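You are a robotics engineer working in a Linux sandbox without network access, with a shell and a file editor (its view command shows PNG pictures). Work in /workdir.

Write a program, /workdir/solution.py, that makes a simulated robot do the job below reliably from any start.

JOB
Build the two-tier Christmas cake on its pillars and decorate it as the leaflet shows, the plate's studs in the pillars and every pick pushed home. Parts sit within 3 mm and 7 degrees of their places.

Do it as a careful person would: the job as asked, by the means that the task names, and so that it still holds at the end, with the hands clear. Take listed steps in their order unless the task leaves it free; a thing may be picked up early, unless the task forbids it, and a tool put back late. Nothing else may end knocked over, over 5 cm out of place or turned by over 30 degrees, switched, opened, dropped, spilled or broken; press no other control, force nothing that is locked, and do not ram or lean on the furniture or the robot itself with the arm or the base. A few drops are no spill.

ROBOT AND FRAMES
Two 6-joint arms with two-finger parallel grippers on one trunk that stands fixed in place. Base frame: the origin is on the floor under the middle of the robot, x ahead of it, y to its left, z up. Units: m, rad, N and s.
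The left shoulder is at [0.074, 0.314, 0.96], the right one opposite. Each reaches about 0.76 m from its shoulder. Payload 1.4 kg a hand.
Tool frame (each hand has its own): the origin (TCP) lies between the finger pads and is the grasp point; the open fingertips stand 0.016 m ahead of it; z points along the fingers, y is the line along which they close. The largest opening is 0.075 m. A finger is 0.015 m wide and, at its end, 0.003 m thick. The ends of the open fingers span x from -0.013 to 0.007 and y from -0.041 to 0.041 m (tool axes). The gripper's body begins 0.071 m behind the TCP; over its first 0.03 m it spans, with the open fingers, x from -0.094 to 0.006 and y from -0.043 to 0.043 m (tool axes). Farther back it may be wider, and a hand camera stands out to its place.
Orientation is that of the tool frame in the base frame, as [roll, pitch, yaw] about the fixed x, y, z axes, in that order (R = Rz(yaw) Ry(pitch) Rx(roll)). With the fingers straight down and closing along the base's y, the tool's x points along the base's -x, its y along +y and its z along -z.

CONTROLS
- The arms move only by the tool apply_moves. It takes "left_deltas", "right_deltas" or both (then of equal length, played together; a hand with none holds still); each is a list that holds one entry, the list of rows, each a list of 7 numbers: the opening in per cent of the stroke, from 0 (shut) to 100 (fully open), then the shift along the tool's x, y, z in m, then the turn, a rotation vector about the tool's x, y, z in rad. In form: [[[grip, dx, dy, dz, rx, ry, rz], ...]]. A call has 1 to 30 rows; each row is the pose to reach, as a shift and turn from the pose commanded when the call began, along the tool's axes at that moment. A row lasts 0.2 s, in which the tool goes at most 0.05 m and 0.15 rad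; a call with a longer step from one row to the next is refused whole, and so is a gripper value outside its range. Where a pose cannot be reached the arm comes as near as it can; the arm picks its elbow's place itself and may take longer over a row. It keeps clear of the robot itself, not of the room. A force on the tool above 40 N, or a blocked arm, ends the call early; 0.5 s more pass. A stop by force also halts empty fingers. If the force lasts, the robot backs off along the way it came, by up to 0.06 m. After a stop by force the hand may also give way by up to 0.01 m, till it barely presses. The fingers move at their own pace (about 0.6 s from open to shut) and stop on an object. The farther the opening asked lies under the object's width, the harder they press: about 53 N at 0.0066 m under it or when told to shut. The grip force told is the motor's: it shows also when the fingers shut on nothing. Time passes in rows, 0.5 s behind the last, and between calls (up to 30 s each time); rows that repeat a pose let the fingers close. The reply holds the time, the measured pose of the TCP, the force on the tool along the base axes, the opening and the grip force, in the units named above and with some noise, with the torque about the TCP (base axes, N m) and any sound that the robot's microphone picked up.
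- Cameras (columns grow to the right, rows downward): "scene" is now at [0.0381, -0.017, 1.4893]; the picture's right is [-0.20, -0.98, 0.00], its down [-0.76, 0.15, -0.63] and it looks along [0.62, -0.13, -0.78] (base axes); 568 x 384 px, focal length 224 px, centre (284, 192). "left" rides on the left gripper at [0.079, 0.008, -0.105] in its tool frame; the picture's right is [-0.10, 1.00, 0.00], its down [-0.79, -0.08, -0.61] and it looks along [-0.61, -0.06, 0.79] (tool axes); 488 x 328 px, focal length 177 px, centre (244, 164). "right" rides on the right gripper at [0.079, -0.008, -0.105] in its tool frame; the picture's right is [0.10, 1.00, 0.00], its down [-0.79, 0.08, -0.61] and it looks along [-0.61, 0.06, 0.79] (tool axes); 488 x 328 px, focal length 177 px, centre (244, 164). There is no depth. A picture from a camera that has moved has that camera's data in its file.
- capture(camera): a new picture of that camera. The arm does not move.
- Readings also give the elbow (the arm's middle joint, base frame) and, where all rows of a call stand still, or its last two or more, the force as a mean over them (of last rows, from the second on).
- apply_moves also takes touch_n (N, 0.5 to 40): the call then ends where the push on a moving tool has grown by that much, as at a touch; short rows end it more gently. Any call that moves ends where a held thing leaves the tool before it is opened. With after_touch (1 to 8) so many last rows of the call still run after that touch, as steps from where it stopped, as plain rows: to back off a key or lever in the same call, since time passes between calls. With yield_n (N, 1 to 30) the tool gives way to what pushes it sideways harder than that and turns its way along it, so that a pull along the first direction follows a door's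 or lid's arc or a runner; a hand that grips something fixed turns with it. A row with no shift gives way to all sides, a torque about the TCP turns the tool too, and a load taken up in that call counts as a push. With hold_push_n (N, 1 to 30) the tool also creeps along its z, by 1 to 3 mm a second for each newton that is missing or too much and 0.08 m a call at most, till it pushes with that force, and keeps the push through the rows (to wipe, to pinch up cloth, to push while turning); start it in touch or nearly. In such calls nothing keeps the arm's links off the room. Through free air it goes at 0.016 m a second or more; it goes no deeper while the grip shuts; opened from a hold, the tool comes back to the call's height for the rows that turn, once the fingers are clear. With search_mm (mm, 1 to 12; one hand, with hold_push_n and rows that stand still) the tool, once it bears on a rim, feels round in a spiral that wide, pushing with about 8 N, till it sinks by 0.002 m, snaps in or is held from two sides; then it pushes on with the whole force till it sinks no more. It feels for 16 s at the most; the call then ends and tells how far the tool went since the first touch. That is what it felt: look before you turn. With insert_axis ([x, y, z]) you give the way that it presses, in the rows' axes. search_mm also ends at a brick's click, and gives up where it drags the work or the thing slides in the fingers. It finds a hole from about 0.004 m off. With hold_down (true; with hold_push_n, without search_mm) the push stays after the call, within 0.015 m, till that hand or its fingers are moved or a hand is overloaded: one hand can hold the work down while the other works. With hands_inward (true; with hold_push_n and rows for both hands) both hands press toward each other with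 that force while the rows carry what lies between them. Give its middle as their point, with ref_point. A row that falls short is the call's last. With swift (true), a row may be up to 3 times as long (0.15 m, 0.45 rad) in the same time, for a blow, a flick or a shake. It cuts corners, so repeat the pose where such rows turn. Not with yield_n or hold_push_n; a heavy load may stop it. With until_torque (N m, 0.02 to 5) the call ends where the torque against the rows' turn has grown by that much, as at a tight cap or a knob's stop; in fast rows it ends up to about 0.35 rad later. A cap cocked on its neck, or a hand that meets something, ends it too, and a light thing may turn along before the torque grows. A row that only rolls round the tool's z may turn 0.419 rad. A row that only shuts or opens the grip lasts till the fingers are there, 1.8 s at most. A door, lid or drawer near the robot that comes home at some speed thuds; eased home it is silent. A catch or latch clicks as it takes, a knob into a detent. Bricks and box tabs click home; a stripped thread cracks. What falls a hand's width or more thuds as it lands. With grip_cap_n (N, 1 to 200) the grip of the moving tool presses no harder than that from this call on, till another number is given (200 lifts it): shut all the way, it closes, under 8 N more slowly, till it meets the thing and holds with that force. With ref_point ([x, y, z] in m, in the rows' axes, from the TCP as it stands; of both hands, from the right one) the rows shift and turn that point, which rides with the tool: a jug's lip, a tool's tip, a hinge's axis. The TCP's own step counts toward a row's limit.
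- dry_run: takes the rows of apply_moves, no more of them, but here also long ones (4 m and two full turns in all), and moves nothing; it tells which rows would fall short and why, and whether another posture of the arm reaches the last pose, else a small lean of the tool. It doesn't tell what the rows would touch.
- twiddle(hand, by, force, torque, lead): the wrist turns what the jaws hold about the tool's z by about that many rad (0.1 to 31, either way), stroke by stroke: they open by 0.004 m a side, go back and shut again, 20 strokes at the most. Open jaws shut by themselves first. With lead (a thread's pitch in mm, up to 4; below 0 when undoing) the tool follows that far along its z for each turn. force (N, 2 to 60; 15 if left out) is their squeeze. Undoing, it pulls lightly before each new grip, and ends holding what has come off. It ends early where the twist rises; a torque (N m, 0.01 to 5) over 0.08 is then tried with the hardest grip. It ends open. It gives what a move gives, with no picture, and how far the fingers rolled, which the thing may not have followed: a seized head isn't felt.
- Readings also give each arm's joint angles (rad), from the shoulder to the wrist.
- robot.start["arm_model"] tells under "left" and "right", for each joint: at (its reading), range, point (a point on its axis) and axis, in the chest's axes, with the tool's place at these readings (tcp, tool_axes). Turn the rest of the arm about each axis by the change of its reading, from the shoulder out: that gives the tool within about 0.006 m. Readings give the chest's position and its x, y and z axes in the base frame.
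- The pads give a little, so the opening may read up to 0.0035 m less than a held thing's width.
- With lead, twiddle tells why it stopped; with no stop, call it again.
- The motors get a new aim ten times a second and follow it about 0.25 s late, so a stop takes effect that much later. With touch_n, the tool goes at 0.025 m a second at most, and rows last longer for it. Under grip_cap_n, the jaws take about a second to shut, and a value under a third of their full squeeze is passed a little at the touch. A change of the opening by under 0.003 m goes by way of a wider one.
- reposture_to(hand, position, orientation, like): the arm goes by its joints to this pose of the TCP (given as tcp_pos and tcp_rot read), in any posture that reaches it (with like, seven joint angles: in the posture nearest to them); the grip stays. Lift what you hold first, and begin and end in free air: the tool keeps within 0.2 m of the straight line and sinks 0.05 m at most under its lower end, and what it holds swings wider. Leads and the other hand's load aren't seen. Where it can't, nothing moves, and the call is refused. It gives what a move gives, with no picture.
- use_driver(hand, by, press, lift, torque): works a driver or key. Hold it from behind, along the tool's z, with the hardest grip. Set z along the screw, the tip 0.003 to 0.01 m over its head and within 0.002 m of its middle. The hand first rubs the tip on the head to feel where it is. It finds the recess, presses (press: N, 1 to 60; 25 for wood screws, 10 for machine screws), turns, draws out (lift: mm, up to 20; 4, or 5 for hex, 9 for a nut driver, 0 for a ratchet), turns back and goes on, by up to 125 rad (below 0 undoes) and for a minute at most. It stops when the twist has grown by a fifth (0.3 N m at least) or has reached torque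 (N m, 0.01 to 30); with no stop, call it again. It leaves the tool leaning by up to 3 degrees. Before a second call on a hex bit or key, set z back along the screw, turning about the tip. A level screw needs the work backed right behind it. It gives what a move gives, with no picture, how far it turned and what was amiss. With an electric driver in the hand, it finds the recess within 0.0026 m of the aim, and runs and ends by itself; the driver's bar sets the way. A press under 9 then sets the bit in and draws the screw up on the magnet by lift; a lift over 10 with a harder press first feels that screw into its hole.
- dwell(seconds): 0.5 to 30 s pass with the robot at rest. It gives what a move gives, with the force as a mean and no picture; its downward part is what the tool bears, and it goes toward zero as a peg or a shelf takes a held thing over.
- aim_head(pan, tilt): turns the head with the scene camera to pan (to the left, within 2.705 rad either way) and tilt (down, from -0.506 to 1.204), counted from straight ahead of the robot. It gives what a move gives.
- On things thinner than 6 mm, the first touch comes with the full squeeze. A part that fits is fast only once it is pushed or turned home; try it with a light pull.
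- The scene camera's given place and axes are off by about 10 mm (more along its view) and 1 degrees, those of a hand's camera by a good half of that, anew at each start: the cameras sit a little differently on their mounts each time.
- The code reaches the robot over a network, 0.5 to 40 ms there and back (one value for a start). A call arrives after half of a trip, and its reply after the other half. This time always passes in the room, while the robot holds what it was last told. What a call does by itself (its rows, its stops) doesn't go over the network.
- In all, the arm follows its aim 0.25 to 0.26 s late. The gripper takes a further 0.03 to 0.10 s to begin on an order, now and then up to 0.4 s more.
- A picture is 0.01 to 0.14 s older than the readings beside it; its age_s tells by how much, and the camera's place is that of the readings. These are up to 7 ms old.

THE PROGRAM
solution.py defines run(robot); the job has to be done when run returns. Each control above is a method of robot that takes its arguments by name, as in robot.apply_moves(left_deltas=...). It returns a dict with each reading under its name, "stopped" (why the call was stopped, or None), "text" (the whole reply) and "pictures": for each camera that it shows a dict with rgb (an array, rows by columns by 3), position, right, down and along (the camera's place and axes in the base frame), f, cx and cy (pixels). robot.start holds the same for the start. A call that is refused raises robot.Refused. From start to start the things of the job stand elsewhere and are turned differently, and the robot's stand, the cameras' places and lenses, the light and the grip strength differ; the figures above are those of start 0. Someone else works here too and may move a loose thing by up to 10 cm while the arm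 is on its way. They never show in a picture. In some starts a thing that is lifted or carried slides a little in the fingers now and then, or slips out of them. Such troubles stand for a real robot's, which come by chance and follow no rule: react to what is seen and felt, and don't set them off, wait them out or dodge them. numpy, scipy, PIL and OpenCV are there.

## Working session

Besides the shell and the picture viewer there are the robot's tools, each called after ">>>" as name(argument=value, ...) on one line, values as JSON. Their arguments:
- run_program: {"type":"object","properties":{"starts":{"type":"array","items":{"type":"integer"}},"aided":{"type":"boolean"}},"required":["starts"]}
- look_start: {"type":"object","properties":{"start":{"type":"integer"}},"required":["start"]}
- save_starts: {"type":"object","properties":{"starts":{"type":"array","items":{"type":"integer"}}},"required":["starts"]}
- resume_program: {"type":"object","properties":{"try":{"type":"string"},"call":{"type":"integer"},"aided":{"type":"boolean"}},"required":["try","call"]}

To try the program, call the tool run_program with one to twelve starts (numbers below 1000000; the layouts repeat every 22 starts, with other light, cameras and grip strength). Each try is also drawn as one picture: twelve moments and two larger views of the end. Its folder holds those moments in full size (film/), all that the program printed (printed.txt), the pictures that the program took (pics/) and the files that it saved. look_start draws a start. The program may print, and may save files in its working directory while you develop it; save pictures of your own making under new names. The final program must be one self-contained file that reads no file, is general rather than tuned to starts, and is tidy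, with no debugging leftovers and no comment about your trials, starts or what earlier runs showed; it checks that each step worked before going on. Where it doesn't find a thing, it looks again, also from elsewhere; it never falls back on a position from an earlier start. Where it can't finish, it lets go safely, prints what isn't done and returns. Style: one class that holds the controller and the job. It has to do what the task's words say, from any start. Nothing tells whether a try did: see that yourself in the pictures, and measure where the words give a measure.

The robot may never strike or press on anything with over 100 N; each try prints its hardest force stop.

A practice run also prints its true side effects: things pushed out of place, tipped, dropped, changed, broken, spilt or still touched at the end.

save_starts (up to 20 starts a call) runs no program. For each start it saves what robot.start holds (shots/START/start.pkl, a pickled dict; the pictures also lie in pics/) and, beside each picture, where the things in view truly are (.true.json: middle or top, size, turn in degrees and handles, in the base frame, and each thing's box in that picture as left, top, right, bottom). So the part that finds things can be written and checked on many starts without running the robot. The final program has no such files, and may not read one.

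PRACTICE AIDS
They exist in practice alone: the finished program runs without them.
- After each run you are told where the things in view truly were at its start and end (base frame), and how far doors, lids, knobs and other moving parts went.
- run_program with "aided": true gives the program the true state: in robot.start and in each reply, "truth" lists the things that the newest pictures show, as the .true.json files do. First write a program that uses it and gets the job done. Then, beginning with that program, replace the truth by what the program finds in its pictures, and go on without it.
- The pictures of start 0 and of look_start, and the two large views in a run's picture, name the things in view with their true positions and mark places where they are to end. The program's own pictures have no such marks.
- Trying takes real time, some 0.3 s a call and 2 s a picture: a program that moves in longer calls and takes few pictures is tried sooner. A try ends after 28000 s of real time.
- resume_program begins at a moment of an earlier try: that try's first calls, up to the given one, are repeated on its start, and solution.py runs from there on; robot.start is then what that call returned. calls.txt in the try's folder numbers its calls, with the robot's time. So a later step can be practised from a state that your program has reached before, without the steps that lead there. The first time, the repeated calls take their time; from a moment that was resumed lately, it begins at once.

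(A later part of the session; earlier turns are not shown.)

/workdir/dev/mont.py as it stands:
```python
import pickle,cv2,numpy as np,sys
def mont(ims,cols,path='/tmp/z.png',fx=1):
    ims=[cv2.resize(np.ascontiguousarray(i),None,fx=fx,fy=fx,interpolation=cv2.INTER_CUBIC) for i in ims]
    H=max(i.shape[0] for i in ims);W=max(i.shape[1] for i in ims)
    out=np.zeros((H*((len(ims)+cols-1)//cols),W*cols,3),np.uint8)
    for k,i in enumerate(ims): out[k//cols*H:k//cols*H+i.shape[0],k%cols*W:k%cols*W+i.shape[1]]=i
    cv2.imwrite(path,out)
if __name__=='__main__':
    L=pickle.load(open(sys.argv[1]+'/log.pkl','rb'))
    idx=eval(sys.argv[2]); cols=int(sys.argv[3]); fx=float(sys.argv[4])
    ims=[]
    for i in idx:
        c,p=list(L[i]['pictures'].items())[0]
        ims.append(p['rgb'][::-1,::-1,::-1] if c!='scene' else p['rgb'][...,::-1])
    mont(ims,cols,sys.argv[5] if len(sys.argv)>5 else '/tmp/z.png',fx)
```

```bash
cd /workdir && cat src/c_pictures.py src/d_filter.py
```

```text
# ---------------------------------------------------------------- pictures

def likeness(colour, rgb):
    """How well pixels match one of the colours of the job, from 0 to 1."""
    red, green, blue = np.moveaxis(rgb + 2, -1, 0)
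    warm, yellow = (red - green) / (red + green), (green - blue) / (green + blue)
    bright = np.maximum(red, green)
    if colour in ("icing", "white", "board"):
        return ramp(warm, 0.17, 0.12) * ramp(warm, -0.08, -0.04) * ramp(yellow, 0.17, 0.11) * ramp(bright, 55, 80)
    if colour == "red":
        return ramp(warm - 0.5 * yellow, 0.2, 0.32) * ramp(bright, 35, 55)
    if colour == "green":
        return ramp(warm, -0.06, -0.18)
    if colour == "gold":
        return ramp(yellow, 0.34, 0.46) * ramp(warm, 0, 0.05) * ramp(warm, 0.36, 0.3) * ramp(bright, 40, 60)
    if colour == "wood":
        return ramp(yellow - warm, 0.0, 0.04) * ramp(yellow, 0.1, 0.15) * ramp(yellow, 0.5, 0.42) * ramp(warm, 0.04, 0.08)
    return ramp(bright, 190, 150) * ramp(warm, 0.2, 0.13) * ramp(warm, -0.12, -0.06)


def border(colours, inner, outer):
    """How much pairs of pixels look like the inside and outside of an outline; axis 0 goes with colours."""
    score = ramp(length(inner - outer), 4, 40)
    for colour in set(colours):
        rows = colours == colour
        a, b = inner[rows], outer[rows]
        lighter = (a.sum(-1) + 5) / (b.sum(-1) + 5)
        if colour == "hole":
            score[rows] *= ramp(lighter, 0.97, 0.88) * likeness("icing", b)
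        elif colour == "dot":
            score[rows] *= ramp((a[..., 2] + 2) / (a[..., 0] + 2) - (b[..., 2] + 2) / (b[..., 0] + 2), -0.04, -0.15)
        elif colour == "dark":
            score[rows] *= likeness(colour, a) * np.maximum(ramp(lighter, 1.0, 0.85), 1 - likeness(colour, b))
        elif colour == "pin":
            score[rows] *= likeness("white", a) * (1 - likeness("white", b))
        elif colour == "side":
            score[rows] *= likeness("wood", a) * (1 - 0.5 * likeness("wood", b))
        elif colour == "wood":
            score[rows] *= likeness(colour, a) * ramp(lighter, 1.0, 1.15)
        else:
            score[rows] *= likeness(colour, a) * (1 - 0.5 * likeness(colour, b))
    return score


def pixels(view, points):
    return points[..., :2] / np.maximum(points[..., 2:], MM) * view.focal + view.centre


def rays(view, uv):
    directions = np.c_[(uv - view.centre) / view.focal, np.ones(len(uv))]
    return directions / length(directions)[:, None]


def sample(view, uv, method=cv2.INTER_CUBIC):
    return cv2.remap(view.image, uv.astype("f4"), None, method, borderMode=cv2.BORDER_REPLICATE)


def in_view(view, uv, margin=3):
    return ((uv > margin) & (uv < np.array(view.image.shape[1::-1]) - 1 - margin)).all(-1)


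def cast(directions, scene):
    """Distance and colour of what camera rays meet first; scene lists (solids, pose before the camera)."""
    nearest, colours = np.full(len(directions), np.inf), np.full(len(directions), "", "U8")
    for solids, T in scene:
        eye, local = inverse(T)[:3, 3], directions @ T[:3, :3]
        for body in solids:
            to_middle = body.middle - eye
            along = local @ to_middle
            rows = np.flatnonzero((to_middle @ to_middle - along ** 2 < body.radius ** 2) & (along > -body.radius))
            if len(rows):
                rate = local[rows] @ body.planes[:, :3].T + 1e-12
                meets = -(body.planes[:, :3] @ eye + body.planes[:, 3]) / rate
                enters = np.where(rate < 0, meets, 0).max(1)
                hit = (enters < np.where(rate > 0, meets, np.inf).min(1)) & (enters < nearest[rows])
                nearest[rows[hit]], colours[rows[hit]] = enters[hit], body.colour
    return nearest, colours


def outline(view, solids, T, others):
    """Points along the visible outline of a thing, in its own frame, with their normals in the picture."""
    found = [np.zeros((0, 7))]
    for index, body in enumerate(solids):
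        seen = place(T, body.points)
        if not body.traced or seen[:, 2].min() < 5 * MM:
            continue
        uv = pixels(view, seen)
        first = cv2.convexHull(uv.astype("f4"), returnPoints=False)[:, 0]
        second = np.roll(first, -1)
        sides = uv[second] - uv[first]
        spans = length(sides) + 1e-9
        ends = np.r_[0, np.cumsum(spans)]
        count = int(np.clip(ends[-1] / 2.5, 6, 260))
        marks = (np.arange(count) + 0.5) * ends[-1] / count
        k = np.searchsorted(ends, marks) - 1
        share = (marks - ends[k]) / spans[k]
        near, far = (1 - share) / seen[first[k], 2], share / seen[second[k], 2]
        points = (body.points[first[k]].T * near + body.points[second[k]].T * far) / (near + far)
        depth = np.full(count, abs(cv2.contourArea(uv[first].astype("f4"))) / ends[-1] * 1.5)
        found.append(np.c_[points.T, sides[k, 1] / spans[k], -sides[k, 0] / spans[k], np.full(count, index), depth])
    found = np.vstack(found)
    found = found[in_view(view, pixels(view, place(T, found[:, :3])))]
    seen = place(T, found[:, :3])
    uv, normals, distance = pixels(view, seen), found[:, 3:5], length(seen)
    colours = np.array([solids[int(index)].colour for index in found[:, 5]], "U8")
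    probes = np.vstack([rays(view, uv + gap * normals) for gap in (-np.minimum(found[:, 6:], 1.0), 0.1, 1.5)])
    own, shown = (column.reshape(3, -1) for column in cast(probes, [(solids, T)]))
    blocked = cast(probes, others)[0].reshape(3, -1).min(0)
    keep = ((shown[0] == colours) & (shown[1:] != colours).all(0) & (blocked > distance - 6 * MM)
            & (own.min(0) > distance - 25 * MM))
    return Record(points=found[keep, :3], normals=normals[keep], colours=colours[keep], depths=found[keep, 6])


def find_edges(view, uv, line, reach):
    """The offset along each normal to the best edge within reach, and the trust in it."""
    steps = np.arange(-reach - 3, reach + 3.01, 0.5)
    probes = uv[:, None] + steps[:, None] * line.normals[:, None]
    tangents = line.normals[:, None, ::-1] * [1, -1]
    profile = sum(sample(view, probes + side * tangents) for side in (-0.8, 0, 0.8)) / 3
    slope = length(gaussian_filter1d(profile, 1.3, axis=1, order=1))
    peaks = (slope >= np.roll(slope, 1, 1)) & (slope > np.roll(slope, -1, 1)) & (abs(steps) <= reach)
    fitness = border(line.colours, np.roll(profile, 3, 1), np.roll(profile, -3, 1)) * peaks * in_view(view, probes, 2)
    rows = np.arange(len(uv))
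    best = np.clip((fitness * np.exp(-0.5 * (steps / reach) ** 2)).argmax(1), 1, len(steps) - 2)
    before, peak, after = (slope[rows, best + side] for side in (-1, 0, 1))
    fraction = np.clip((before - after) / np.minimum(before - 2 * peak + after, -1e-6), -1, 1)
    return steps[best] + 0.25 * fraction, ramp(fitness[rows, best], 0.03, 0.4)


def pixel_motion(view, T, points):
    """How the pixels of a thing's points move with a twist of the thing."""
    seen = place(T, points)
    lens = np.zeros((len(points), 2, 3))
    lens[:, 0, 0] = lens[:, 1, 1] = 1
    lens[:, :, 2] = -seen[:, :2] / seen[:, 2:]
    linear = (lens * view.focal / seen[:, 2, None, None]) @ T[:3, :3]
    return np.concatenate([linear, np.cross(points[:, None], linear)], 2)


def rate_moves(view, line, uv, step):
    """How well an outline fits the picture at each of its places uv (points by places), tried step pixels apart."""
    gap = np.clip(np.minimum(step, line.depths), 1.2, 8)[:, None, None] * line.normals[:, None]
    inner, outer = (sample(view, uv + side * gap, cv2.INTER_LINEAR) for side in (-1, 1))
    return (border(line.colours, inner, outer) * in_view(view, uv)).mean(0)


def thinned(line, count):
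    rows = np.random.default_rng(0).permutation(len(line.points))[:count]
    return Record(**{key: column[rows] for key, column in vars(line).items()})


def scan(view, pieces, level, reach):
    """The best rating and shift of pieces (solids, pose before the camera) moved up to reach along the axes level."""
    lines = [outline(view, solids, T, []) for solids, T in pieces]
    for line, (_, T) in zip(lines, pieces):
        line.points = place(T, line.points)
    line = Record(**{key: np.concatenate([vars(line)[key] for line in lines]) for key in vars(lines[0])})
    if len(line.points) < 8:
        return 0.0, np.zeros(2)
    line = thinned(line, 80)
    step = np.clip(np.median(line.depths) / 2, 1.5, 5)
    count = int(reach * view.focal / line.points[:, 2].mean() / step) + 1
    marks = np.linspace(-reach, reach, 2 * min(count, 25) + 1)
    shifts = np.array(list(product(marks, marks)))
    ratings = rate_moves(view, line, pixels(view, line.points[:, None] + shifts @ level.T), step)
    return ratings.max(), shifts[ratings.argmax()]


def search_outline(view, line, T, spread):
    """The likeliest twist of a thing under a wide prior, by repeated sampling about the best guesses."""
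    random = np.random.default_rng(0)
    line, root = thinned(line, 90), np.linalg.cholesky(spread)
    uv, motion = pixels(view, place(T, line.points)), pixel_motion(view, T, line.points)
    guesses = random.normal(size=(2000, 6)) * 1.3
    for _ in range(5):
        moves = (motion @ root @ guesses.T).transpose(0, 2, 1)
        scatter = np.median((moves * line.normals[:, None]).sum(2).std(1))
        fitness = rate_moves(view, line, uv[:, None] + moves, 0.6 * scatter) - 0.008 * (guesses ** 2).sum(1)
        best = guesses[np.argsort(-fitness)[:15]]
        noise = random.multivariate_normal(np.zeros(6), 0.5 * np.cov(best.T), 600)
        guesses = np.vstack([best, best[random.integers(15, size=600)] + noise])
    return root @ best[:4].mean(0)


def fit_outline(view, solids, T, others, spread):
    """Fits a thing expected at T before the camera, with the twist covariance spread, to the picture."""
    line = outline(view, solids, T, others)
    if len(line.points) < 8:
        return None
    across = np.einsum("ni,nij->nj", line.normals, pixel_motion(view, T, line.points))
    unsure = np.percentile(np.sqrt(((across @ spread) * across).sum(1)), 80)
    twist = np.r_[search_outline(view, line, T, spread) if unsure > 1.3 else np.zeros(6), 0.0]
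    prior = np.zeros((7, 7))
    prior[:6, :6], prior[6, 6] = np.linalg.inv(spread), 1 / 0.15 ** 2  # the last unknown is the blur's bias
    for reach in (4.0, 2.5, 2.0) if unsure > 1.3 else (2.5, 2.0):
        guess = T @ from_twist(twist)
        if unsure > 1.3:
            line = outline(view, solids, guess, others)
            if len(line.points) < 8:
                return None
        uv = pixels(view, place(guess, line.points))
        offsets, trust = find_edges(view, uv, line, reach)
        slopes = np.einsum("ni,nij->nj", line.normals, pixel_motion(view, guess, line.points))
        slopes = np.c_[slopes, np.ones(len(uv))]
        measured = offsets + slopes[:, :6] @ twist[:6]
        for scale in (reach / 2, reach / 3, reach / 4, reach / 4):
            misses = measured - slopes @ twist
            weights = trust / (1 + (misses / scale) ** 2) ** 1.5 / 0.5 ** 2
            information = slopes.T @ (slopes * weights[:, None])
            twist = np.linalg.solve(information + prior, slopes.T @ (weights * measured))
    agrees = (trust * (abs(measured - slopes @ twist) < 0.8))[~np.isin(line.colours, ("pin", "dot"))]
    if len(agrees) < 8:
        return None
    after = np.linalg.inv(np.linalg.inv(information + prior)[:6, :6])
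    return Record(information=after - prior[:6, :6], pull=after @ twist[:6], twist=twist[:6], support=agrees.mean(),
                  count=len(agrees), surprise=np.sqrt(twist[:6] @ prior[:6, :6] @ twist[:6]))


class Trouble(Exception):
    """A step did not go as it should."""


class CakeBuilder:
    """The estimate of the scene, the control of the arms and the job."""

    def __init__(self, robot):
        self.robot = robot
        self.things = {}
        self.covariance = np.zeros((0, 0))
        self.arms = {hand: self.make_arm(hand) for hand in HANDS}
        self.add("head", None, pose(), np.zeros(6))
        self.add("scene camera", "head", pose(), spread((8, 8, 12), 1.0))
        for hand, arm in self.arms.items():
            self.add(hand + " arm", None, pose(), np.r_[JOINT_ERROR, JOINT_PLAY])
            self.things[hand + " arm"].hand = hand
            self.add(hand, hand + " arm", pose((-MM, 0, -4 * MM)), spread(2.5, 0.3))
            self.add(hand + " camera", hand, arm.mount, spread((4, 4, 6.5), 0.45))
        self.take_reading(robot.start)

    # ------------------------------------------------------------ arms

    def make_arm(self, hand):
        start = self.robot.start
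        model, chest = start["arm_model"][hand], pose(start["chest position"], np.transpose(start["chest axes"]))
        axes = np.array(model["axis"])[JOINTS] @ chest[:3, :3].T
        tool = pose(model["tcp"], Rotation.from_matrix(np.transpose(model["tool_axes"])).as_matrix())
        read = self.read_pose(start, hand)
        return Record(home=np.array(model["at"])[JOINTS], limits=np.array(model["range"])[JOINTS], tool=chest @ tool,
                      points=place(chest, np.array(model["point"])[JOINTS]), axes=axes / length(axes)[:, None],
                      mount=inverse(read) @ self.camera_pose(start["pictures"][hand]), command=read, grip=100.0,
                      joints=np.array(start[hand + "_joint angles"])[JOINTS], errors=np.zeros(12), opening=None,
                      bias=np.zeros(6), sense=np.zeros(6), push=np.zeros(3), load=None)

    @staticmethod
    def read_pose(reply, hand):
        return pose(reply[hand + "_tcp_pos"], Rotation.from_euler("xyz", reply[hand + "_tcp_rot"]).as_matrix())

    @staticmethod
    def camera_pose(picture):
        axes = np.c_[picture["right"], picture["down"], picture["along"]]
        return pose(picture["position"], Rotation.from_matrix(axes).as_matrix())

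    def chain(self, hand, joints):
        """The tool's pose at these joint angles, and each joint's point and axis."""
        arm, T, points, axes = self.arms[hand], np.eye(4), [], []
        for point, axis, angle in zip(arm.points, arm.axes, joints - arm.home):
            points.append(place(T, point))
            axes.append(T[:3, :3] @ axis)
            R = rotation(axis * angle)
            T = T @ pose(point - R @ point, R)
        return T @ arm.tool, np.array(points), np.array(axes)

    def solve(self, hand, goal, joints):
        """Joint angles near the given ones that bring the tool to goal, and the distance left."""
        limits = self.arms[hand].limits
        for _ in range(40):
            T, points, axes = self.chain(hand, joints)
            miss = np.r_[goal[:3, 3] - T[:3, 3], 0.3 * rotation_vector(goal @ inverse(T))]
            if length(miss) < 1e-5:
                break
            slopes = np.vstack([np.cross(axes, T[:3, 3] - points).T, 0.3 * axes.T])
            step = np.linalg.solve(slopes.T @ slopes + 1e-5 * np.eye(6), slopes.T @ miss)
            joints = np.clip(joints + step * min(1, 0.4 / abs(step).max()), *limits.T)
        return joints, length(miss)

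    def joint_error(self, hand):
        return self.arms[hand].errors.reshape(2, 6).sum(0)

    def true_chain(self, hand):
        return self.chain(hand, self.arms[hand].joints + self.joint_error(hand))

    def take_reading(self, reply):
        self.reading = reply
        for hand, arm in self.arms.items():
            joints = np.array(reply[hand + "_joint angles"])[JOINTS]
            self.note_joints(hand, (joints + self.solve(hand, self.read_pose(reply, hand), joints)[0]) / 2)
            if reply[hand + "_opening"] != arm.opening:
                arm.opening = reply[hand + "_opening"]
                self.things[hand].solids = hand_solids(round(arm.opening / MM, 1))

    def note_joints(self, hand, joints):
        """Follows the arm's readings; the play in a joint is drawn anew as far as that joint has moved."""
        arm = self.arms[hand]
        kept = np.exp(-np.maximum(abs(joints - arm.joints) - 0.001, 0) / 0.02)
        arm.joints = joints
        arm.errors[6:] *= kept
        rows = self.things[hand + " arm"].rows[6:]
        self.covariance[rows] *= kept[:, None]
        self.covariance[:, rows] *= kept
        self.covariance[rows, rows] += (1 - kept ** 2) * JOINT_PLAY ** 2

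    # ------------------------------------------------------------ the filter

    def add(self, name, parent, T, sigmas, solids=()):
        rows = len(self.covariance) + np.arange(len(sigmas))
        self.covariance = np.pad(self.covariance, (0, len(sigmas)))
        self.things[name] = Record(rows=rows, solids=solids, hand=None)
        self.reset(name, parent, T, sigmas)

    def reset(self, name, parent, T, sigmas):
        """Forgets what was known of a thing and takes it to be at T on parent."""
        thing = self.things[name]
        thing.parent, thing.T = parent, T
        self.covariance[thing.rows] = self.covariance[:, thing.rows] = 0
        self.loosen(name, sigmas)

    def loosen(self, name, sigmas, frame=None):
        """Grows less sure of a thing's pose; sigmas go by its own axes or by those of another frame."""
        rows = self.things[name].rows
        root = np.diag(sigmas) if frame is None else adjoint(inverse(self.world(name)) @ frame) * sigmas
        self.covariance[np.ix_(rows, rows)] += root @ root.T

    def world(self, name):
        if name is None:
            return np.eye(4)
        thing = self.things[name]
        return self.true_chain(thing.hand)[0] if thing.hand else self.world(thing.parent) @ thing.T

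    def sensitivity(self, name):
        """How a thing's twist in the base frame depends on the filter's state."""
        if name is None:
            return np.zeros((6, len(self.covariance)))
        thing = self.things[name]
        slopes = self.sensitivity(thing.parent)
        if thing.hand:
            _, points, axes = self.true_chain(thing.hand)
            slopes[:, thing.rows] = np.tile(np.vstack([np.cross(points, axes).T, axes.T]), 2)
        else:
            slopes[:, thing.rows] = adjoint(self.world(name))
        return slopes

    def relative(self, name, other):
        """How a thing's twist against another, in its own frame, depends on the filter's state."""
        return adjoint(inverse(self.world(name))) @ (self.sensitivity(name) - self.sensitivity(other))

    def attach(self, name, parent):
        """From now on the thing moves with parent."""
        thing = self.things[name]
        change = np.eye(len(self.covariance))
        change[thing.rows] = self.relative(name, parent)
        self.covariance = change @ self.covariance @ change.T
        thing.parent, thing.T = parent, inverse(self.world(parent)) @ self.world(name)

    def doubt(self, name, other):
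        """The covariance of a thing's twist against another."""
        slopes = self.relative(name, other)
        return slopes @ self.covariance @ slopes.T + np.diag(MODEL_ERROR ** 2)

    def correct(self, name, other, information, pull):
        """Takes in a measurement of a thing's twist against another, given in information form."""
        before = self.doubt(name, other)
        after = np.linalg.inv(np.linalg.inv(before) + information)
        gain = self.covariance @ self.relative(name, other).T @ np.linalg.inv(before)
        self.covariance -= gain @ (before - after) @ gain.T
        self.covariance = (self.covariance + self.covariance.T) / 2
        step = gain @ after @ pull
        for thing in self.things.values():
            if thing.hand:
                self.arms[thing.hand].errors += step[thing.rows]
            else:
                thing.T = thing.T @ from_twist(step[thing.rows])

    def constrain(self, name, other, T, sigmas):
        """Takes in that a thing lies at T on another."""
        twist = to_twist(inverse(self.world(name)) @ self.world(other) @ T)
        self.correct(name, other, np.diag(sigmas ** -2.0), twist / sigmas ** 2)

    def family(self, name):
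        """A thing and all that it carries."""
        return [name] + [kin for other, thing in self.things.items() if thing.parent == name for kin in self.family(other)]

    # ------------------------------------------------------------ seeing

    def picture(self, camera):
        return self.make_view(camera, self.robot.capture(camera=camera)["pictures"][camera])

    def make_view(self, camera, picture):
        T = self.camera_pose(picture)
        if camera == "scene":
            self.things["head"].T = T
        else:
            arm = self.arms[camera]
            self.note_joints(camera, self.solve(camera, T @ inverse(arm.mount), arm.joints)[0])
        return Record(camera=camera + " camera", image=picture["rgb"].astype("f4"), focal=picture["f"],
                      centre=np.array([picture["cx"], picture["cy"]]) - 0.5)

    def fit(self, view, name):
        """Fits a thing's outline about its expected pose; None if it should not show in this view."""
        to_camera = inverse(self.world(view.camera))
        others = [(thing.solids, to_camera @ self.world(other)) for other, thing in self.things.items()
                  if other != name and thing.solids]
        return fit_outline(view, self.things[name].solids, to_camera @ self.world(name), others,
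                           self.doubt(name, view.camera))

    def observe(self, view, name, support):
        """True if the thing was found and taken in, False if it is missing, None if it cannot be told."""
        result = self.fit(view, name)
        if result is None:
            return None
        if result.support < support or result.surprise > 7:
            return False
        self.correct(name, view.camera, result.information, result.pull)
        return True

    def search(self, view, name, guesses, reach):
        """Looks for a standing thing within reach of the guessed poses and takes it in if it is there."""
        thing, to_camera, kin = self.things[name], inverse(self.world(view.camera)), self.family(name)
        carried = [(self.things[other].solids, inverse(self.world(name)) @ self.world(other)) for other in kin[1:]]
        marks = [body for body in thing.solids if body.colour in ("hole", "dot")]
        saved = self.covariance.copy(), thing.T

        def ranked(solids, guesses, reach):
            rows = []
            for T in guesses:
                pieces = [(bodies, to_camera @ T @ own) for bodies, own in [(solids, np.eye(4)), *carried]]
                rating, shift = scan(view, pieces, to_camera[:3, :2], reach)
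                rows.append((rating, shifted(T, [*shift, 0])))
            return sorted(rows, key=lambda row: -row[0])

        def tried(T):
            self.reset(name, None, T, spread((6, 6, 0.2), (0.05, 0.05, 5)))
            return self.fit(view, name) or Record(support=0)

        free = [row for row in ranked(thing.solids, guesses, reach)
                if self.gap(place(row[1], [0.01 * UP]), (*kin, "table")) > 0.03]
        if not free:
            return False
        T = max(free[:4], key=lambda row: row[0] + tried(row[1]).support)[1]
        result = tried(T)
        if result.support and len(marks) > 1:
            turns = [T @ from_twist(result.twist) @ pose(turn=turn * DEG * UP) for turn in range(-60, 60, 3)]
            result = tried(upright(T[:3, 3], yaw_of(ranked(marks, turns, 1.5 * MM)[0][1])))
        if result.support < 0.6:
            self.covariance, thing.T = saved
            return False
        self.loosen(name, spread((50, 50, 0), (0, 0, 10)))
        self.correct(name, view.camera, result.information, result.pull)
        return True

    def align(self, view):
        """Brings a camera roughly into line with all that stands before it, taken as one body."""
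        to_camera = inverse(self.world(view.camera))
        roots = [name for name in STANDING if self.things[name].parent is None]
        nearest = min(roots, key=lambda name: length((to_camera @ self.world(name))[:3, 3] - (0, 0, 0.2)))
        solids = [moved(body, inverse(self.world(nearest)) @ self.world(name))
                  for root in roots for name in self.family(root) for body in self.things[name].solids]
        others = [(self.things[name].solids, to_camera @ self.world(name)) for hand in HANDS for name in self.family(hand)]
        result = fit_outline(view, solids, to_camera @ self.world(nearest), others, 1.5 * self.doubt(nearest, view.camera))
        self.notes += ' ALL:%d/%.2f/%.1f' % (result.count, result.support, result.surprise) if result else ''
        if result and result.support > 0.4:
            self.correct(nearest, view.camera, result.information / 60, result.pull / 60)

    def take_in(self, view):
        """Fits all things to a picture, the clear ones first; tells for those in view whether they were found."""
        hand, found = view.camera.split()[0], {}
        if hand in HANDS and self.arms[hand].opening > 0.01:
            self.observe(view, hand, 0.6)
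        self.align(view)
        names = [name for name, thing in self.things.items() if thing.solids and name not in HANDS]
        for support in (0.7, 0.5):
            found.update({name: self.observe(view, name, support) for name in names})
            names = [name for name in names if found[name] is False]
        return found

    def look(self, *cameras):
        """Takes a picture with each camera; tells which things were found in any of them."""
        return {name for camera in cameras for name, found in self.take_in(self.picture(camera)).items() if found}
```

```bash
cd /workdir && cat src/e_motion.py src/f_survey.py
```

```text
    # ------------------------------------------------------------ moving

    def joints_for(self, hand, goal):
        """Motor angles that put the hand truly at goal, or None where that is out of easy reach."""
        arm = self.arms[hand]
        flange = goal @ inverse(self.things[hand].T)
        outward = place(flange, (0, 0, -0.19)) - arm.points[0]
        if length(outward) > 0.62:
            return None
        near = np.array([-np.arctan2(outward[1], outward[0]), 0.6, 1.5, 0.2, np.pi / 2, 0])
        joints, miss = self.solve(hand, flange, near)
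        motors = joints - self.joint_error(hand)
        points = self.chain(hand, motors)[1]
        stretch = length(points[3] - points[1]) / (length(points[2] - points[1]) + length(points[3] - points[2]))
        inside = np.minimum(motors - arm.limits[:, 0], arm.limits[:, 1] - motors).min()
        return motors if miss < 1e-4 and stretch < 0.985 and inside > 0.05 else None

    def hand_at(self, hand, motors):
        return self.chain(hand, motors + self.joint_error(hand))[0] @ self.things[hand].T

    def command(self, tracks, **options):
        """Sends each hand's list of poses as rows."""
        rows, before = [], [self.arms[hand].command for hand in tracks]
        for poses in zip(*tracks.values()):
            steps = np.array([to_twist(inverse(A) @ B) for A, B in zip(before, poses)])
            count = int(max(length(steps[:, :3]).max() / 0.048, length(steps[:, 3:]).max() / 0.14)) + 1
            rows += [[A @ from_twist(step * (k + 1) / count) for A, step in zip(before, steps)] for k in range(count)]
            before = poses
        for first in range(0, len(rows), 30):
            deltas = {}
            for hand, poses in zip(tracks, zip(*rows[first:first + 30])):
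                arm = self.arms[hand]
                deltas[hand + "_deltas"] = [[[arm.grip, *to_twist(inverse(arm.command) @ T).tolist()] for T in poses]]
                arm.command = poses[-1]
            self.take_reading(self.robot.apply_moves(**deltas, **options))
            if self.reading["stopped"]:
                for hand in tracks:
                    self.arms[hand].command = self.chain(hand, self.arms[hand].joints)[0]
                raise Trouble(f"the robot was stopped: {self.reading['stopped']}")

    def leading(self, hand, path):
        """Poses that lead the soft joints along path, against their sag, their friction and the hand's push."""
        arm, poses = self.arms[hand], []
        old_lead = self.solve(hand, arm.command, arm.joints)[0] - arm.joints
        shares = np.r_[eased(6), np.ones(len(path))]
        for joints, step, share in zip(path, np.diff([arm.joints, *path], axis=0), shares):
            T, points, axes = self.chain(hand, joints)
            arm.sense = np.clip(arm.sense + step / 0.001, -1, 1)
            lead = arm.bias + arm.sense * JOINT_FRICTION + np.cross(axes, T[:3, 3] - points) @ arm.push / JOINT_STIFFNESS
            poses.append(self.chain(hand, joints + share * lead + (1 - share) * old_lead)[0])
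        return poses + poses[-1:] * 3

    def follow(self, paths, learn=0.7):
        """Takes the motors along their paths and learns a share of what they fall short by."""
        self.command({hand: self.leading(hand, path) for hand, path in paths.items()})
        for hand, path in paths.items():
            arm = self.arms[hand]
            arm.bias = np.clip(arm.bias + learn * (path[-1] - arm.joints), -MOST_BIAS, MOST_BIAS)

    def track(self, hand, poses):
        """Motor angles that take the hand truly through poses."""
        path, near = [], self.arms[hand].joints
        for T in poses:
            near, miss = self.solve(hand, T @ inverse(self.things[hand].T), near)
            if miss > 3 * MM:
                raise Trouble(f"the {hand} hand cannot reach that far")
            path.append(near - self.joint_error(hand))
        return path

    def slide(self, hand, goal, step=0.015, learn=0.7):
        """Moves straight to goal; returns how far the hand stays from it."""
        self.follow({hand: self.track(hand, between(self.world(hand), goal, step))}, learn)
        return goal[:3, 3] - self.world(hand)[:3, 3]

    def creep(self, hand, goal, step=1.5 * MM, way=-UP, most=7 * MM):
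        """Goes along way to goal's position in steps that each correct the last; False if held back by over most."""
        arm, end = self.arms[hand], goal[:3, 3]
        aim, first = self.world(hand)[:3, 3], arm.command[:3, 3] - self.world(hand)[:3, 3]
        aim = end - way * (way @ (end - aim))
        for next_aim in np.linspace(aim, end, int(length(end - aim) / step) + 2)[1:]:
            self.command({hand: [shifted(arm.command, next_aim - aim + 0.5 * (aim - self.world(hand)[:3, 3]))]})
            aim = next_aim
            if way @ (arm.command[:3, 3] - self.world(hand)[:3, 3] - first) > most:
                return False
        return True

    def set_grip(self, hand, opening, force=None):
        """Opens or shuts the fingers to a width in m."""
        arm = self.arms[hand]
        arm.grip = float(np.clip(opening / 0.075 * 100, 0, 100))
        self.command({hand: [arm.command] * (8 if force else 2)}, **({"grip_cap_n": force} if force else {}))

    # ------------------------------------------------------------ keeping clear

    def gap(self, points, skip, most=0.04):
        for name, thing in self.things.items():
            if thing.solids and name not in skip:
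                most = distance_to(thing.solids, place(inverse(self.world(name)), points), most)
        return most

    def room(self, hand, T, opening=None, skip=()):
        """The free room round a hand and its load if the hand were at T."""
        arm = self.arms[hand]
        points = hand_skin(round((opening or arm.opening) / MM))
        if arm.load:
            points = np.vstack([points, place(self.things[arm.load].T, skin(self.things[arm.load].solids))])
        return self.gap(place(T, points), (hand, arm.load, *skip))

    def raised(self, hand, T, height):
        """Motor angles for the hand above T, drawn toward the shoulder as far as that needs."""
        inward = (self.arms[hand].points[0] - T[:3, 3]) * [1, 1, 0]
        for pull in np.arange(0, 0.2, 0.02):
            joints = self.joints_for(hand, shifted(T, max(height - T[2, 3], 0) * UP + pull * inward / length(inward)))
            if joints is not None:
                return joints
        return None

    def way(self, hand, corners):
        path = []
        for first, second in zip(corners, corners[1:]):
            span = length((self.hand_at(hand, second) - self.hand_at(hand, first))[:3, 3])
            span = max(span, 0.3 * abs(second - first).max())
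            if span > MM or second is corners[-1]:
                path += [first + share * (second - first) for share in eased(6 + int(span / 0.028))]
        return path

    def travel(self, hand, goal):
        """Goes to goal on the lowest way that keeps clear of everything."""
        start, end, here = self.arms[hand].joints, self.joints_for(hand, goal), self.world(hand)
        if end is None:
            raise Trouble(f"the {hand} hand cannot reach that far")
        ends = [(T[:3, 3], self.room(hand, T) - 3 * MM) for T in (here, goal)]
        best = Record(path=None, lack=0.015)
        for height in (None, 0.9, 0.94, 0.98, 1.02, 1.06, 1.1, 1.15):
            via = [self.raised(hand, T, height) for T in (here, goal)] if height else []
            if any(joints is None for joints in via):
                continue
            path, lack = self.way(hand, [start, *via, end]), 0
            for T in (self.hand_at(hand, joints) for joints in path):
                wanted = min(0.03, *(room + 0.2 * length(T[:3, 3] - point) for point, room in ends))
                lack = max(lack, wanted - self.room(hand, T))
                if lack > best.lack:
                    break
            if lack < best.lack:
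                best = Record(path=path, lack=lack)
            if lack <= 0:
                break
        if best.path is None:
            raise Trouble(f"there is no clear way for the {hand} hand")
        self.follow({hand: best.path})

    def outward(self, hand, point):
        """The bearing of a point from the arm's base."""
        x, y, _ = point - self.arms[hand].points[0]
        return np.arctan2(y, x)

    def park(self, hand):
        side = 1 if hand == "left" else -1
        self.travel(hand, pose((0.3, 0.52 * side, 1.04), hand_axes(0.7 * side, 25 * DEG)))

    def watch(self, hand, point, busy):
        """Brings a hand's camera to look across at point, clear of the other hand's poses listed in busy."""
        side = 1 if hand == "left" else -1
        mount = self.things[hand + " camera"].T[:3, 3]
        for distance, tilt, swing in product((0.22, 0.26, 0.3, 0.36), (30, 38, 46, 54), (40, 25, 10)):
            bearing = self.outward(hand, point) - side * swing * DEG
            axes = hand_axes(bearing + side * 30 * DEG, tilt * DEG)
            T = pose(point + distance * polar(-1, bearing, np.tan((72 - tilt) * DEG)) * np.cos((72 - tilt) * DEG) - axes @ mount, axes)
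            if self.joints_for(hand, T) is not None and self.room(hand, T, skip=HANDS) > 0.03:
                points = place(T, hand_skin(round(self.arms[hand].opening / MM)))
                if all(distance_to(hand_solids(60), place(inverse(B), points), 0.05) > 0.04 for B in busy):
                    return self.travel(hand, T)
        return self.park(hand)

    # ------------------------------------------------------------ finding things

    def furnish(self):
        """Enters the things of the job, as yet far off the table."""
        self.add("table", None, pose(TABLE_Z * UP), np.zeros(6), MODELS["table"])
        for count, name in enumerate(STANDING):
            self.add(name, None, pose((2 + count, 0, TABLE_Z + STANDING[name] * MM)), np.zeros(6), MODELS[name])
        for name, (x, y, z, yaw) in BLOCK_HOLES.items():
            self.add(name, "block", upright(np.array([x, y, z]) * MM, yaw * DEG), spread((0.7, 0.7, 0.3), (1, 1, 2)),
                     MODELS[kind_of(name)])

    def locate(self, view, name):
        """Finds a standing thing where it was, else near there, else anywhere on the table."""
        T = self.world(name)
        if self.observe(view, name, 0.75):
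            return True
        turns = np.arange(-180, 180, 15) * DEG if name == "block" else np.zeros(1)
        near = [T @ pose(turn=turn * UP) for turn in turns if abs(turn) < 65 * DEG]
        anywhere = [upright((x, y, T[2, 3]), turn) for x in (0.47, 0.69) for y in np.arange(-0.44, 0.45, 0.22) for turn in turns]
        return self.search(view, name, near, 0.115) or self.search(view, name, anywhere, 0.115)

    def survey(self):
        """With the arms out of the way, finds all that stands on the table; the head turns for what is missing."""
        for hand in HANDS:
            self.park(hand)
        missing = [name for name in STANDING if self.things[name].parent is None]
        for pan, tilt in ((0, 0.9), (0.35, 1.0), (-0.35, 1.0), (0, 0.7)):
            self.take_reading(self.robot.aim_head(pan=pan, tilt=tilt))
            view = self.picture("scene")
            missing = [name for name in missing if not self.locate(view, name)]
            if not missing:
                return self.measure_edge(view)
        raise Trouble(f"the {missing[0]} cannot be found")

    def measure_edge(self, view):
        """Finds the table's near edge on the right, where the picture grows lighter from the floor to the top."""
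        xs = np.arange(0.2, 0.46, 0.004)
        grid = np.array([[(x, y, TABLE_Z) for x in xs] for y in np.linspace(-0.35, -0.05, 21)])
        light = np.median(sample(view, pixels(view, place(inverse(self.world(view.camera)), grid)))[..., 0], axis=0)
        self.table_edge = xs[gaussian_filter1d(light, 1.5, order=1).argmax()]

    def see(self, names, *cameras):
        """Looks, and insists on finding the named things."""
        found = self.look(*cameras)
        for name in names:
            if name not in found:
                raise Trouble(f"the {name} is not seen where it should be")
```

```bash
cd /workdir && cat src/g_job.py dev/harness.py dev/build.py dev/off.py /tmp/t5.py
```

```text
    # ------------------------------------------------------------ the job

    def plan(self, name, carrier, seat):
        """The best hand, grasp (in the part's frame) and turn of the seat for taking a part to a seat on carrier."""
        kind, source, target = KINDS[kind_of(name)], self.world(name), self.world(carrier) @ seat
        options = []
        for hand, tilt, turn in product(HANDS, np.arange(15, 71, 5) * DEG, np.arange(0, 360, kind.grip_period) * DEG):
            axes = hand_axes(turn + kind.grip_yaw * DEG, tilt)
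            grasp = pose(kind.height * MM * UP - axes @ np.array(kind.pad) * MM, axes)
            askew = abs(wrap(yaw_of(source) + turn + kind.grip_yaw * DEG - self.outward(hand, source[:3, 3])))
            for spin in np.arange(0, 360, kind.period) * DEG if askew < 65 * DEG else ():
                final = target @ upright((0, 0, 0), spin)
                across = abs(wrap(yaw_of(final) + turn + kind.grip_yaw * DEG - self.outward(hand, target[:3, 3])))
                if across < 65 * DEG:
                    options.append(Record(hand=hand, grasp=grasp, final=final, carrier=carrier, seat=inverse(self.world(carrier)) @ final, tilt=tilt, askew=askew, across=across,
                                          cost=tilt + 0.7 * (askew ** 2 + across ** 2)))
        best, known = None, {}

        def room(hand, T, rise):
            key = hand, T.round(4).tobytes()
            if key not in known:
                reached = all(self.joints_for(hand, shifted(T, z * UP)) is not None for z in (0, rise))
                known[key] = min(self.room(hand, backed(T, back), kind.opening * MM, (name, *HANDS))
                                 for back in (0, 0.02, 0.04)) if reached else -1
            return known[key]

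        for option in sorted(options, key=lambda option: option.cost):
            if best and option.cost > best.cost:
                break
            least = room(option.hand, source @ option.grasp, (kind.draw + 20) * MM)
            if least > MM:
                least = min(least, room(option.hand, option.final @ option.grasp, (kind.pin + 25) * MM))
                option.cost += 60 * max(0.012 - least, 0)
                option.least = least
                if least > MM and (best is None or option.cost < best.cost):
                    best = option
        return best

    def pick(self, name, plan):
        hand, kind = plan.hand, KINDS[kind_of(name)]

        def goal(back):
            return backed(self.world(name) @ plan.grasp, back)

        self.set_grip(hand, kind.opening * MM)
        self.travel(hand, goal(0.07))
        for back in (0.035, 0.015):
            self.see([name], hand)
            self.slide(hand, goal(back))
        way = (goal(0) - goal(1))[:3, 3]
        self.see([name], hand)
        if not self.creep(hand, goal(0), 2.5 * MM, way / length(way)):
            raise Trouble(f"the fingers do not get round the {name}")
        self.see([name], hand)
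        print('   at grasp', to_twist(inverse(goal(0)) @ self.world(hand)) * [1e3, 1e3, 1e3, 57, 57, 57])
        self.set_grip(hand, 0, kind.force)
        print('   opening', self.arms[hand].opening, self.reading[hand + '_finger_force'])
        self.loosen(name, spread(0.7, (1.5, 1.5, 5)))
        self.attach(name, hand)
        self.arms[hand].load = name
        self.look(hand)
        print('   lift lag', self.slide(hand, shifted(self.world(hand), (kind.draw + 20) * MM * UP), 0.006) * 1e3, self.arms[hand].opening)
        self.slacken(hand, 1)
        self.look(hand)
        print('   in hand', to_twist(plan.grasp @ self.things[name].T) * [1e3, 1e3, 1e3, 57, 57, 57], self.truth_of(name))

    def slacken(self, hand, amount):
        """Allows for the load having slid or swung between the pads."""
        self.loosen(self.arms[hand].load, amount * spread((1, 0.2, 1), (0.7, 2.5, 0.7)), self.world(hand))

    def insert(self, name, plan):
        hand, kind, carrier = plan.hand, KINDS[kind_of(name)], plan.carrier
        arm, other = self.arms[hand], HANDS[hand == "left"]

        def goal(height):
            return self.world(carrier) @ plan.seat @ pose(height * MM * UP) @ inverse(self.things[name].T)

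        def aim(height):
            """The hand as it is turned now, placed so that the tip of the pin is at height over the hole."""
            tip = place(self.world(name), -kind.pin * MM * UP)
            return shifted(self.world(hand), place(self.world(carrier) @ plan.seat, height * MM * UP) - tip)

        def tip():
            T = inverse(self.world(carrier) @ plan.seat) @ self.world(name)
            print('   tip', place(T, -kind.pin * MM * UP) * 1e3, 'seat', T[:3, 3] * 1e3, 'lean', rotation_vector(T) / DEG, self.reading[hand + '_force'], self.truth_of(name))
            return place(T, -kind.pin * MM * UP)

        def look():
            self.slacken(hand, 0.3)
            self.see([name, carrier], hand, other)

        self.watch(other, place(self.world(carrier) @ plan.seat, 0.02 * UP), [goal(0), goal(kind.pin + 25)])
        self.look(other)
        self.travel(hand, goal(kind.pin + 25))
        self.slacken(hand, 1)
        for _ in range(4):
            look()
            self.slide(hand, goal(kind.pin + 14))
            look()
            self.creep(hand, aim(6))
            look()
            tip()
            self.creep(hand, aim(-5), most=0.012)
            self.loosen(carrier, YIELDING)
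            look()
            x, y, z = tip()
            if z < -2.5 * MM or np.hypot(x, y) < 1.3 * MM:
                break
            self.slide(hand, goal(kind.pin + 25))
            self.loosen(carrier, YIELDING)
        else:
            raise Trouble(f"the {name} does not find its hole")
        for _ in range(4):
            print('   in', self.creep(hand, aim(-kind.pin - 1), 3 * MM, most=0.014))
            self.loosen(carrier, YIELDING)
            look()
            if tip()[2] < (0.8 - kind.pin) * MM:
                break
        self.attach(name, carrier)
        arm.load = None
        self.set_grip(hand, kind.opening * MM)
        self.slide(hand, backed(self.world(hand), 0.04))
        self.loosen(name, spread(0.7, 1.5))
        self.loosen(carrier, YIELDING)
        self.look(hand, other)
        tip()

    def fit_part(self, kind, carrier, seats):
        """Puts one of the loose parts of a kind into the seat that is hardest to get at."""
        names = [name for name, thing in self.things.items() if kind_of(name) == kind and thing.parent != carrier]
        plans = []
        for seat in seats:
            options = [(self.plan(name, carrier, seat), name) for name in names]
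            options = [option for option in options if option[0]]
            if not options:
                raise Trouble(f"no hand can take a {kind} to its place")
            plans.append(min(options, key=lambda option: option[0].cost))
        index = np.argmax([length((self.world(carrier) @ plan.seat)[:3, 3] - self.arms[plan.hand].points[0]) for plan, _ in plans])
        plan, name = plans[index]
        print(name, plan.hand, 'tilt %.0f askew %.0f across %.0f room %.1f' % (plan.tilt / DEG, plan.askew / DEG, plan.across / DEG, plan.least * 1e3), self.reading['time'])
        other = HANDS[plan.hand == "left"]
        if self.world(name)[1, 3] * self.arms[other].points[0, 1] > 0:
            self.park(other)
        self.pick(name, plan)
        self.insert(name, plan)
        del seats[index]
import os, pickle, time
np.set_printoptions(precision=1, suppress=True, linewidth=200, formatter={'float': lambda x: '%.1f' % x})
TRUE = {'large fruit cake': 'cake', 'separator plate': 'plate', 'small fruit cake': 'small cake', 'pillar block': 'block',
        'cake pillar': 'pillar', 'holly pick': 'holly', 'sugar fir tree': 'tree', 'snowflake topper': 'snowflake'}


class Spy:
    def __init__(s, robot): s.r = robot; s.start = robot.start; s.Refused = robot.Refused; s.calls = 0; s.truth = robot.start.get('truth'); s.log = []
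    def __getattr__(s, n):
        def call(**k):
            s.calls += 1
            r = getattr(s.r, n)(**k)
            if 'truth' in r: s.truth = r['truth']
            if r.get('stopped'): print('   [call %d stopped: %s]' % (s.calls, r['stopped']))
            t = r.get('text', '')
            for w in ('sound', 'click', 'thud', 'hear'):
                if w in t:
                    print('   [call %d text: %s]' % (s.calls, [l for l in t.splitlines() if w in l])); break
            s.log.append((n, k, r))
            return r
        return call


def draw(b, view, fits={}, k=3):
    im = cv2.resize((255 * (view.image / 255) ** .8)[..., ::-1].astype('u1'), None, fx=k, fy=k, interpolation=cv2.INTER_CUBIC)
    C = inverse(b.world(view.camera))
    for name, t in b.things.items():
        if not t.solids: continue
        others = [(x.solids, C @ b.world(o)) for o, x in b.things.items() if o != name and x.solids]
        l = outline(view, t.solids, C @ b.world(name), others)
        for u in pixels(view, place(C @ b.world(name), l.points)): cv2.circle(im, tuple(((u + .5) * k).astype(int)), 1, (255, 0, 0), -1)
    return im[::-1, ::-1] if view.camera != 'scene camera' else im


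class Dev(CakeBuilder):
    verbose = True
    def __init__(s, robot):
        s.shots = 0; s.notes = ''; s.states = []
        super().__init__(Spy(robot))
    def make_view(s, camera, picture):
        s.view = super().make_view(camera, picture); return s.view
    def fit(s, view, name):
        r = super().fit(view, name)
        if r is not None: s.notes += ' %s:%d/%.2f/%.1f' % (name.replace(' ', ''), r.count, r.support, r.surprise)
        return r
    def observe(s, view, name, support):
        r = super().observe(view, name, support)
        if r is False: s.notes += '!'
        return r
    def picture(s, c):
        s.flush()
        state = pickle.dumps(({n: (t.parent, t.T, t.rows) for n, t in s.things.items()}, s.covariance, s.arms))
        s.pending = super().picture(c)
        s.states.append((state, c, s.robot.log[-1][2]['pictures'][c], s.robot.truth)); s.at = s.robot.calls
        return s.pending
    def take_reading(s, reply):
        s.flush(); super().take_reading(reply)
    def flush(s):
        if getattr(s, 'pending', None) is None: return
        open('fits.txt', 'a').write('#%d c%d %s%s\n' % (s.shots, s.at, s.pending.camera[:-7], s.notes))
        if s.verbose: print('  #%d' % s.shots, end='')
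        cv2.imwrite('o%03d.jpg' % s.shots, draw(s, s.pending), [1, 70]); s.shots += 1; s.pending = None; s.notes = ''
    def look(s, *cameras):
        r = super().look(*cameras); s.flush(); return r
    def truth_of(s, name):
        T = s.world(name); c = [t for t in s.robot.truth or [] if name.startswith(TRUE.get(t['name'], '?'))]
        if not c: return None
        t = min(c, key=lambda t: length(np.array(t['centre']) - T[:3, 3]))
        P = np.vstack([x.points for x in s.things[name].solids]); mid = (P.max(0) + P.min(0)) / 2
        return 'true %s tilt %s yaw %s | est %s lean %.1f yaw %.0f' % (t['centre'], t['tilt'], t['yaw'], ' '.join('%.4f' % v for v in place(T, mid)), lean_of(T) / DEG, yaw_of(T) / DEG)
    def felt(s, h):
        a = s.arms[h]; return (s.solve(h, a.command, a.joints)[0] - a.joints) * 1e3
    def save(s): pickle.dump(s.states, open('states.pkl', 'wb'))
import sys,glob
parts=sorted(glob.glob('/workdir/src/[a-z]_*.py'))
s=''.join(open(p).read() for p in parts if not (len(sys.argv)>1 and p.endswith('z_run.py')))
for p in sys.argv[1:]: s+='\n\n'+open(p).read()
open('/workdir/solution.py','w').write(s)
import sys,pickle,json,glob,time,os; sys.path.insert(0,'/workdir/dev')
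from mont import mont
for f in sorted(glob.glob('/workdir/src/[a-y]_*.py'))[:3]: exec(compile(open(f).read(),f,'exec'))
exec(compile(''.join(open(f).read() for f in sorted(glob.glob('/workdir/src/[a-y]_*.py'))[3:]),'cls','exec'))
exec(open('/workdir/dev/harness.py').read())
def fresh(start): return CakeBuilder(Record(start=pickle.load(open(f'/workdir/shots/{start}/start.pkl','rb'))))
def truths(start): return json.load(open(f'/workdir/shots/{start}/pics/000_scene.true.json'))['things']
def restore(run,i,start=None):
    S=pickle.load(open(f'/workdir/runs/{run}/states.pkl','rb')) if isinstance(run,str) else run
    state,c,pic,truth=S[i]; things,cov,arms=pickle.loads(state); b=fresh(0); b.arms=arms; b.covariance=cov
    for n,(p,T,rows) in things.items():
        k=kind_of(n)
        b.things[n]=Record(parent=p,T=T,rows=rows,hand=n[:-4] if n.endswith(' arm') else None,solids=hand_solids(round(arms[n].opening/MM,1)) if n in HANDS else MODELS.get(k,()))
    return b,b.make_view(c,pic),truth
def replay(run,first,last,start=None,show=None):
    """carries the filter through the pictures of a run (joints from the pictures)"""
    S=pickle.load(open(f'/workdir/runs/{run}/states.pkl','rb')); b,v,t=restore(S,first); b.__class__=Dev; ims=[]
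    for i in range(first,last+1):
        arms=pickle.loads(S[i][0])[2]
        for h in HANDS:
            b.note_joints(h,arms[h].joints); b.arms[h].opening=arms[h].opening; b.things[h].solids=hand_solids(round(arms[h].opening/MM,1))
        v=CakeBuilder.make_view(b,S[i][1],S[i][2]); b.notes=''; t0=time.time(); b.take_in(v); print('#%d %s%s %.1fs'%(i,S[i][1],b.notes,time.time()-t0)); ims.append(draw(b,v))
    return b,ims
def relook(S,i):
    b,v,t=restore(S,i); b.__class__=Dev; b.notes=''; b.take_in(v); return b,v,'#%d %s%s'%(i,S[i][1],b.notes)
def run(robot):
    b = Dev(robot)
    try:
        b.furnish(); b.survey(); print('edge', b.table_edge)
        for kind, holes in (('tree', [CENTRE_HOLE]), ('holly', HOLLY_HOLES), ('pillar', PILLAR_HOLES), ('plate', [(CAKE_TOP + PILLAR_TOP) * UP])):
            seats = [pose(h * MM) for h in holes]
            if kind == 'plate':
                b.watch('right', b.world('plate')[:3, 3], []); v = b.picture('right'); b.take_in(v)
                print('plate search', b.search(v, 'plate', [b.world('plate')], .01), b.truth_of('plate'))
            while seats: b.fit_part(kind, 'cake', seats)
    finally:
        b.flush(); b.save()
```

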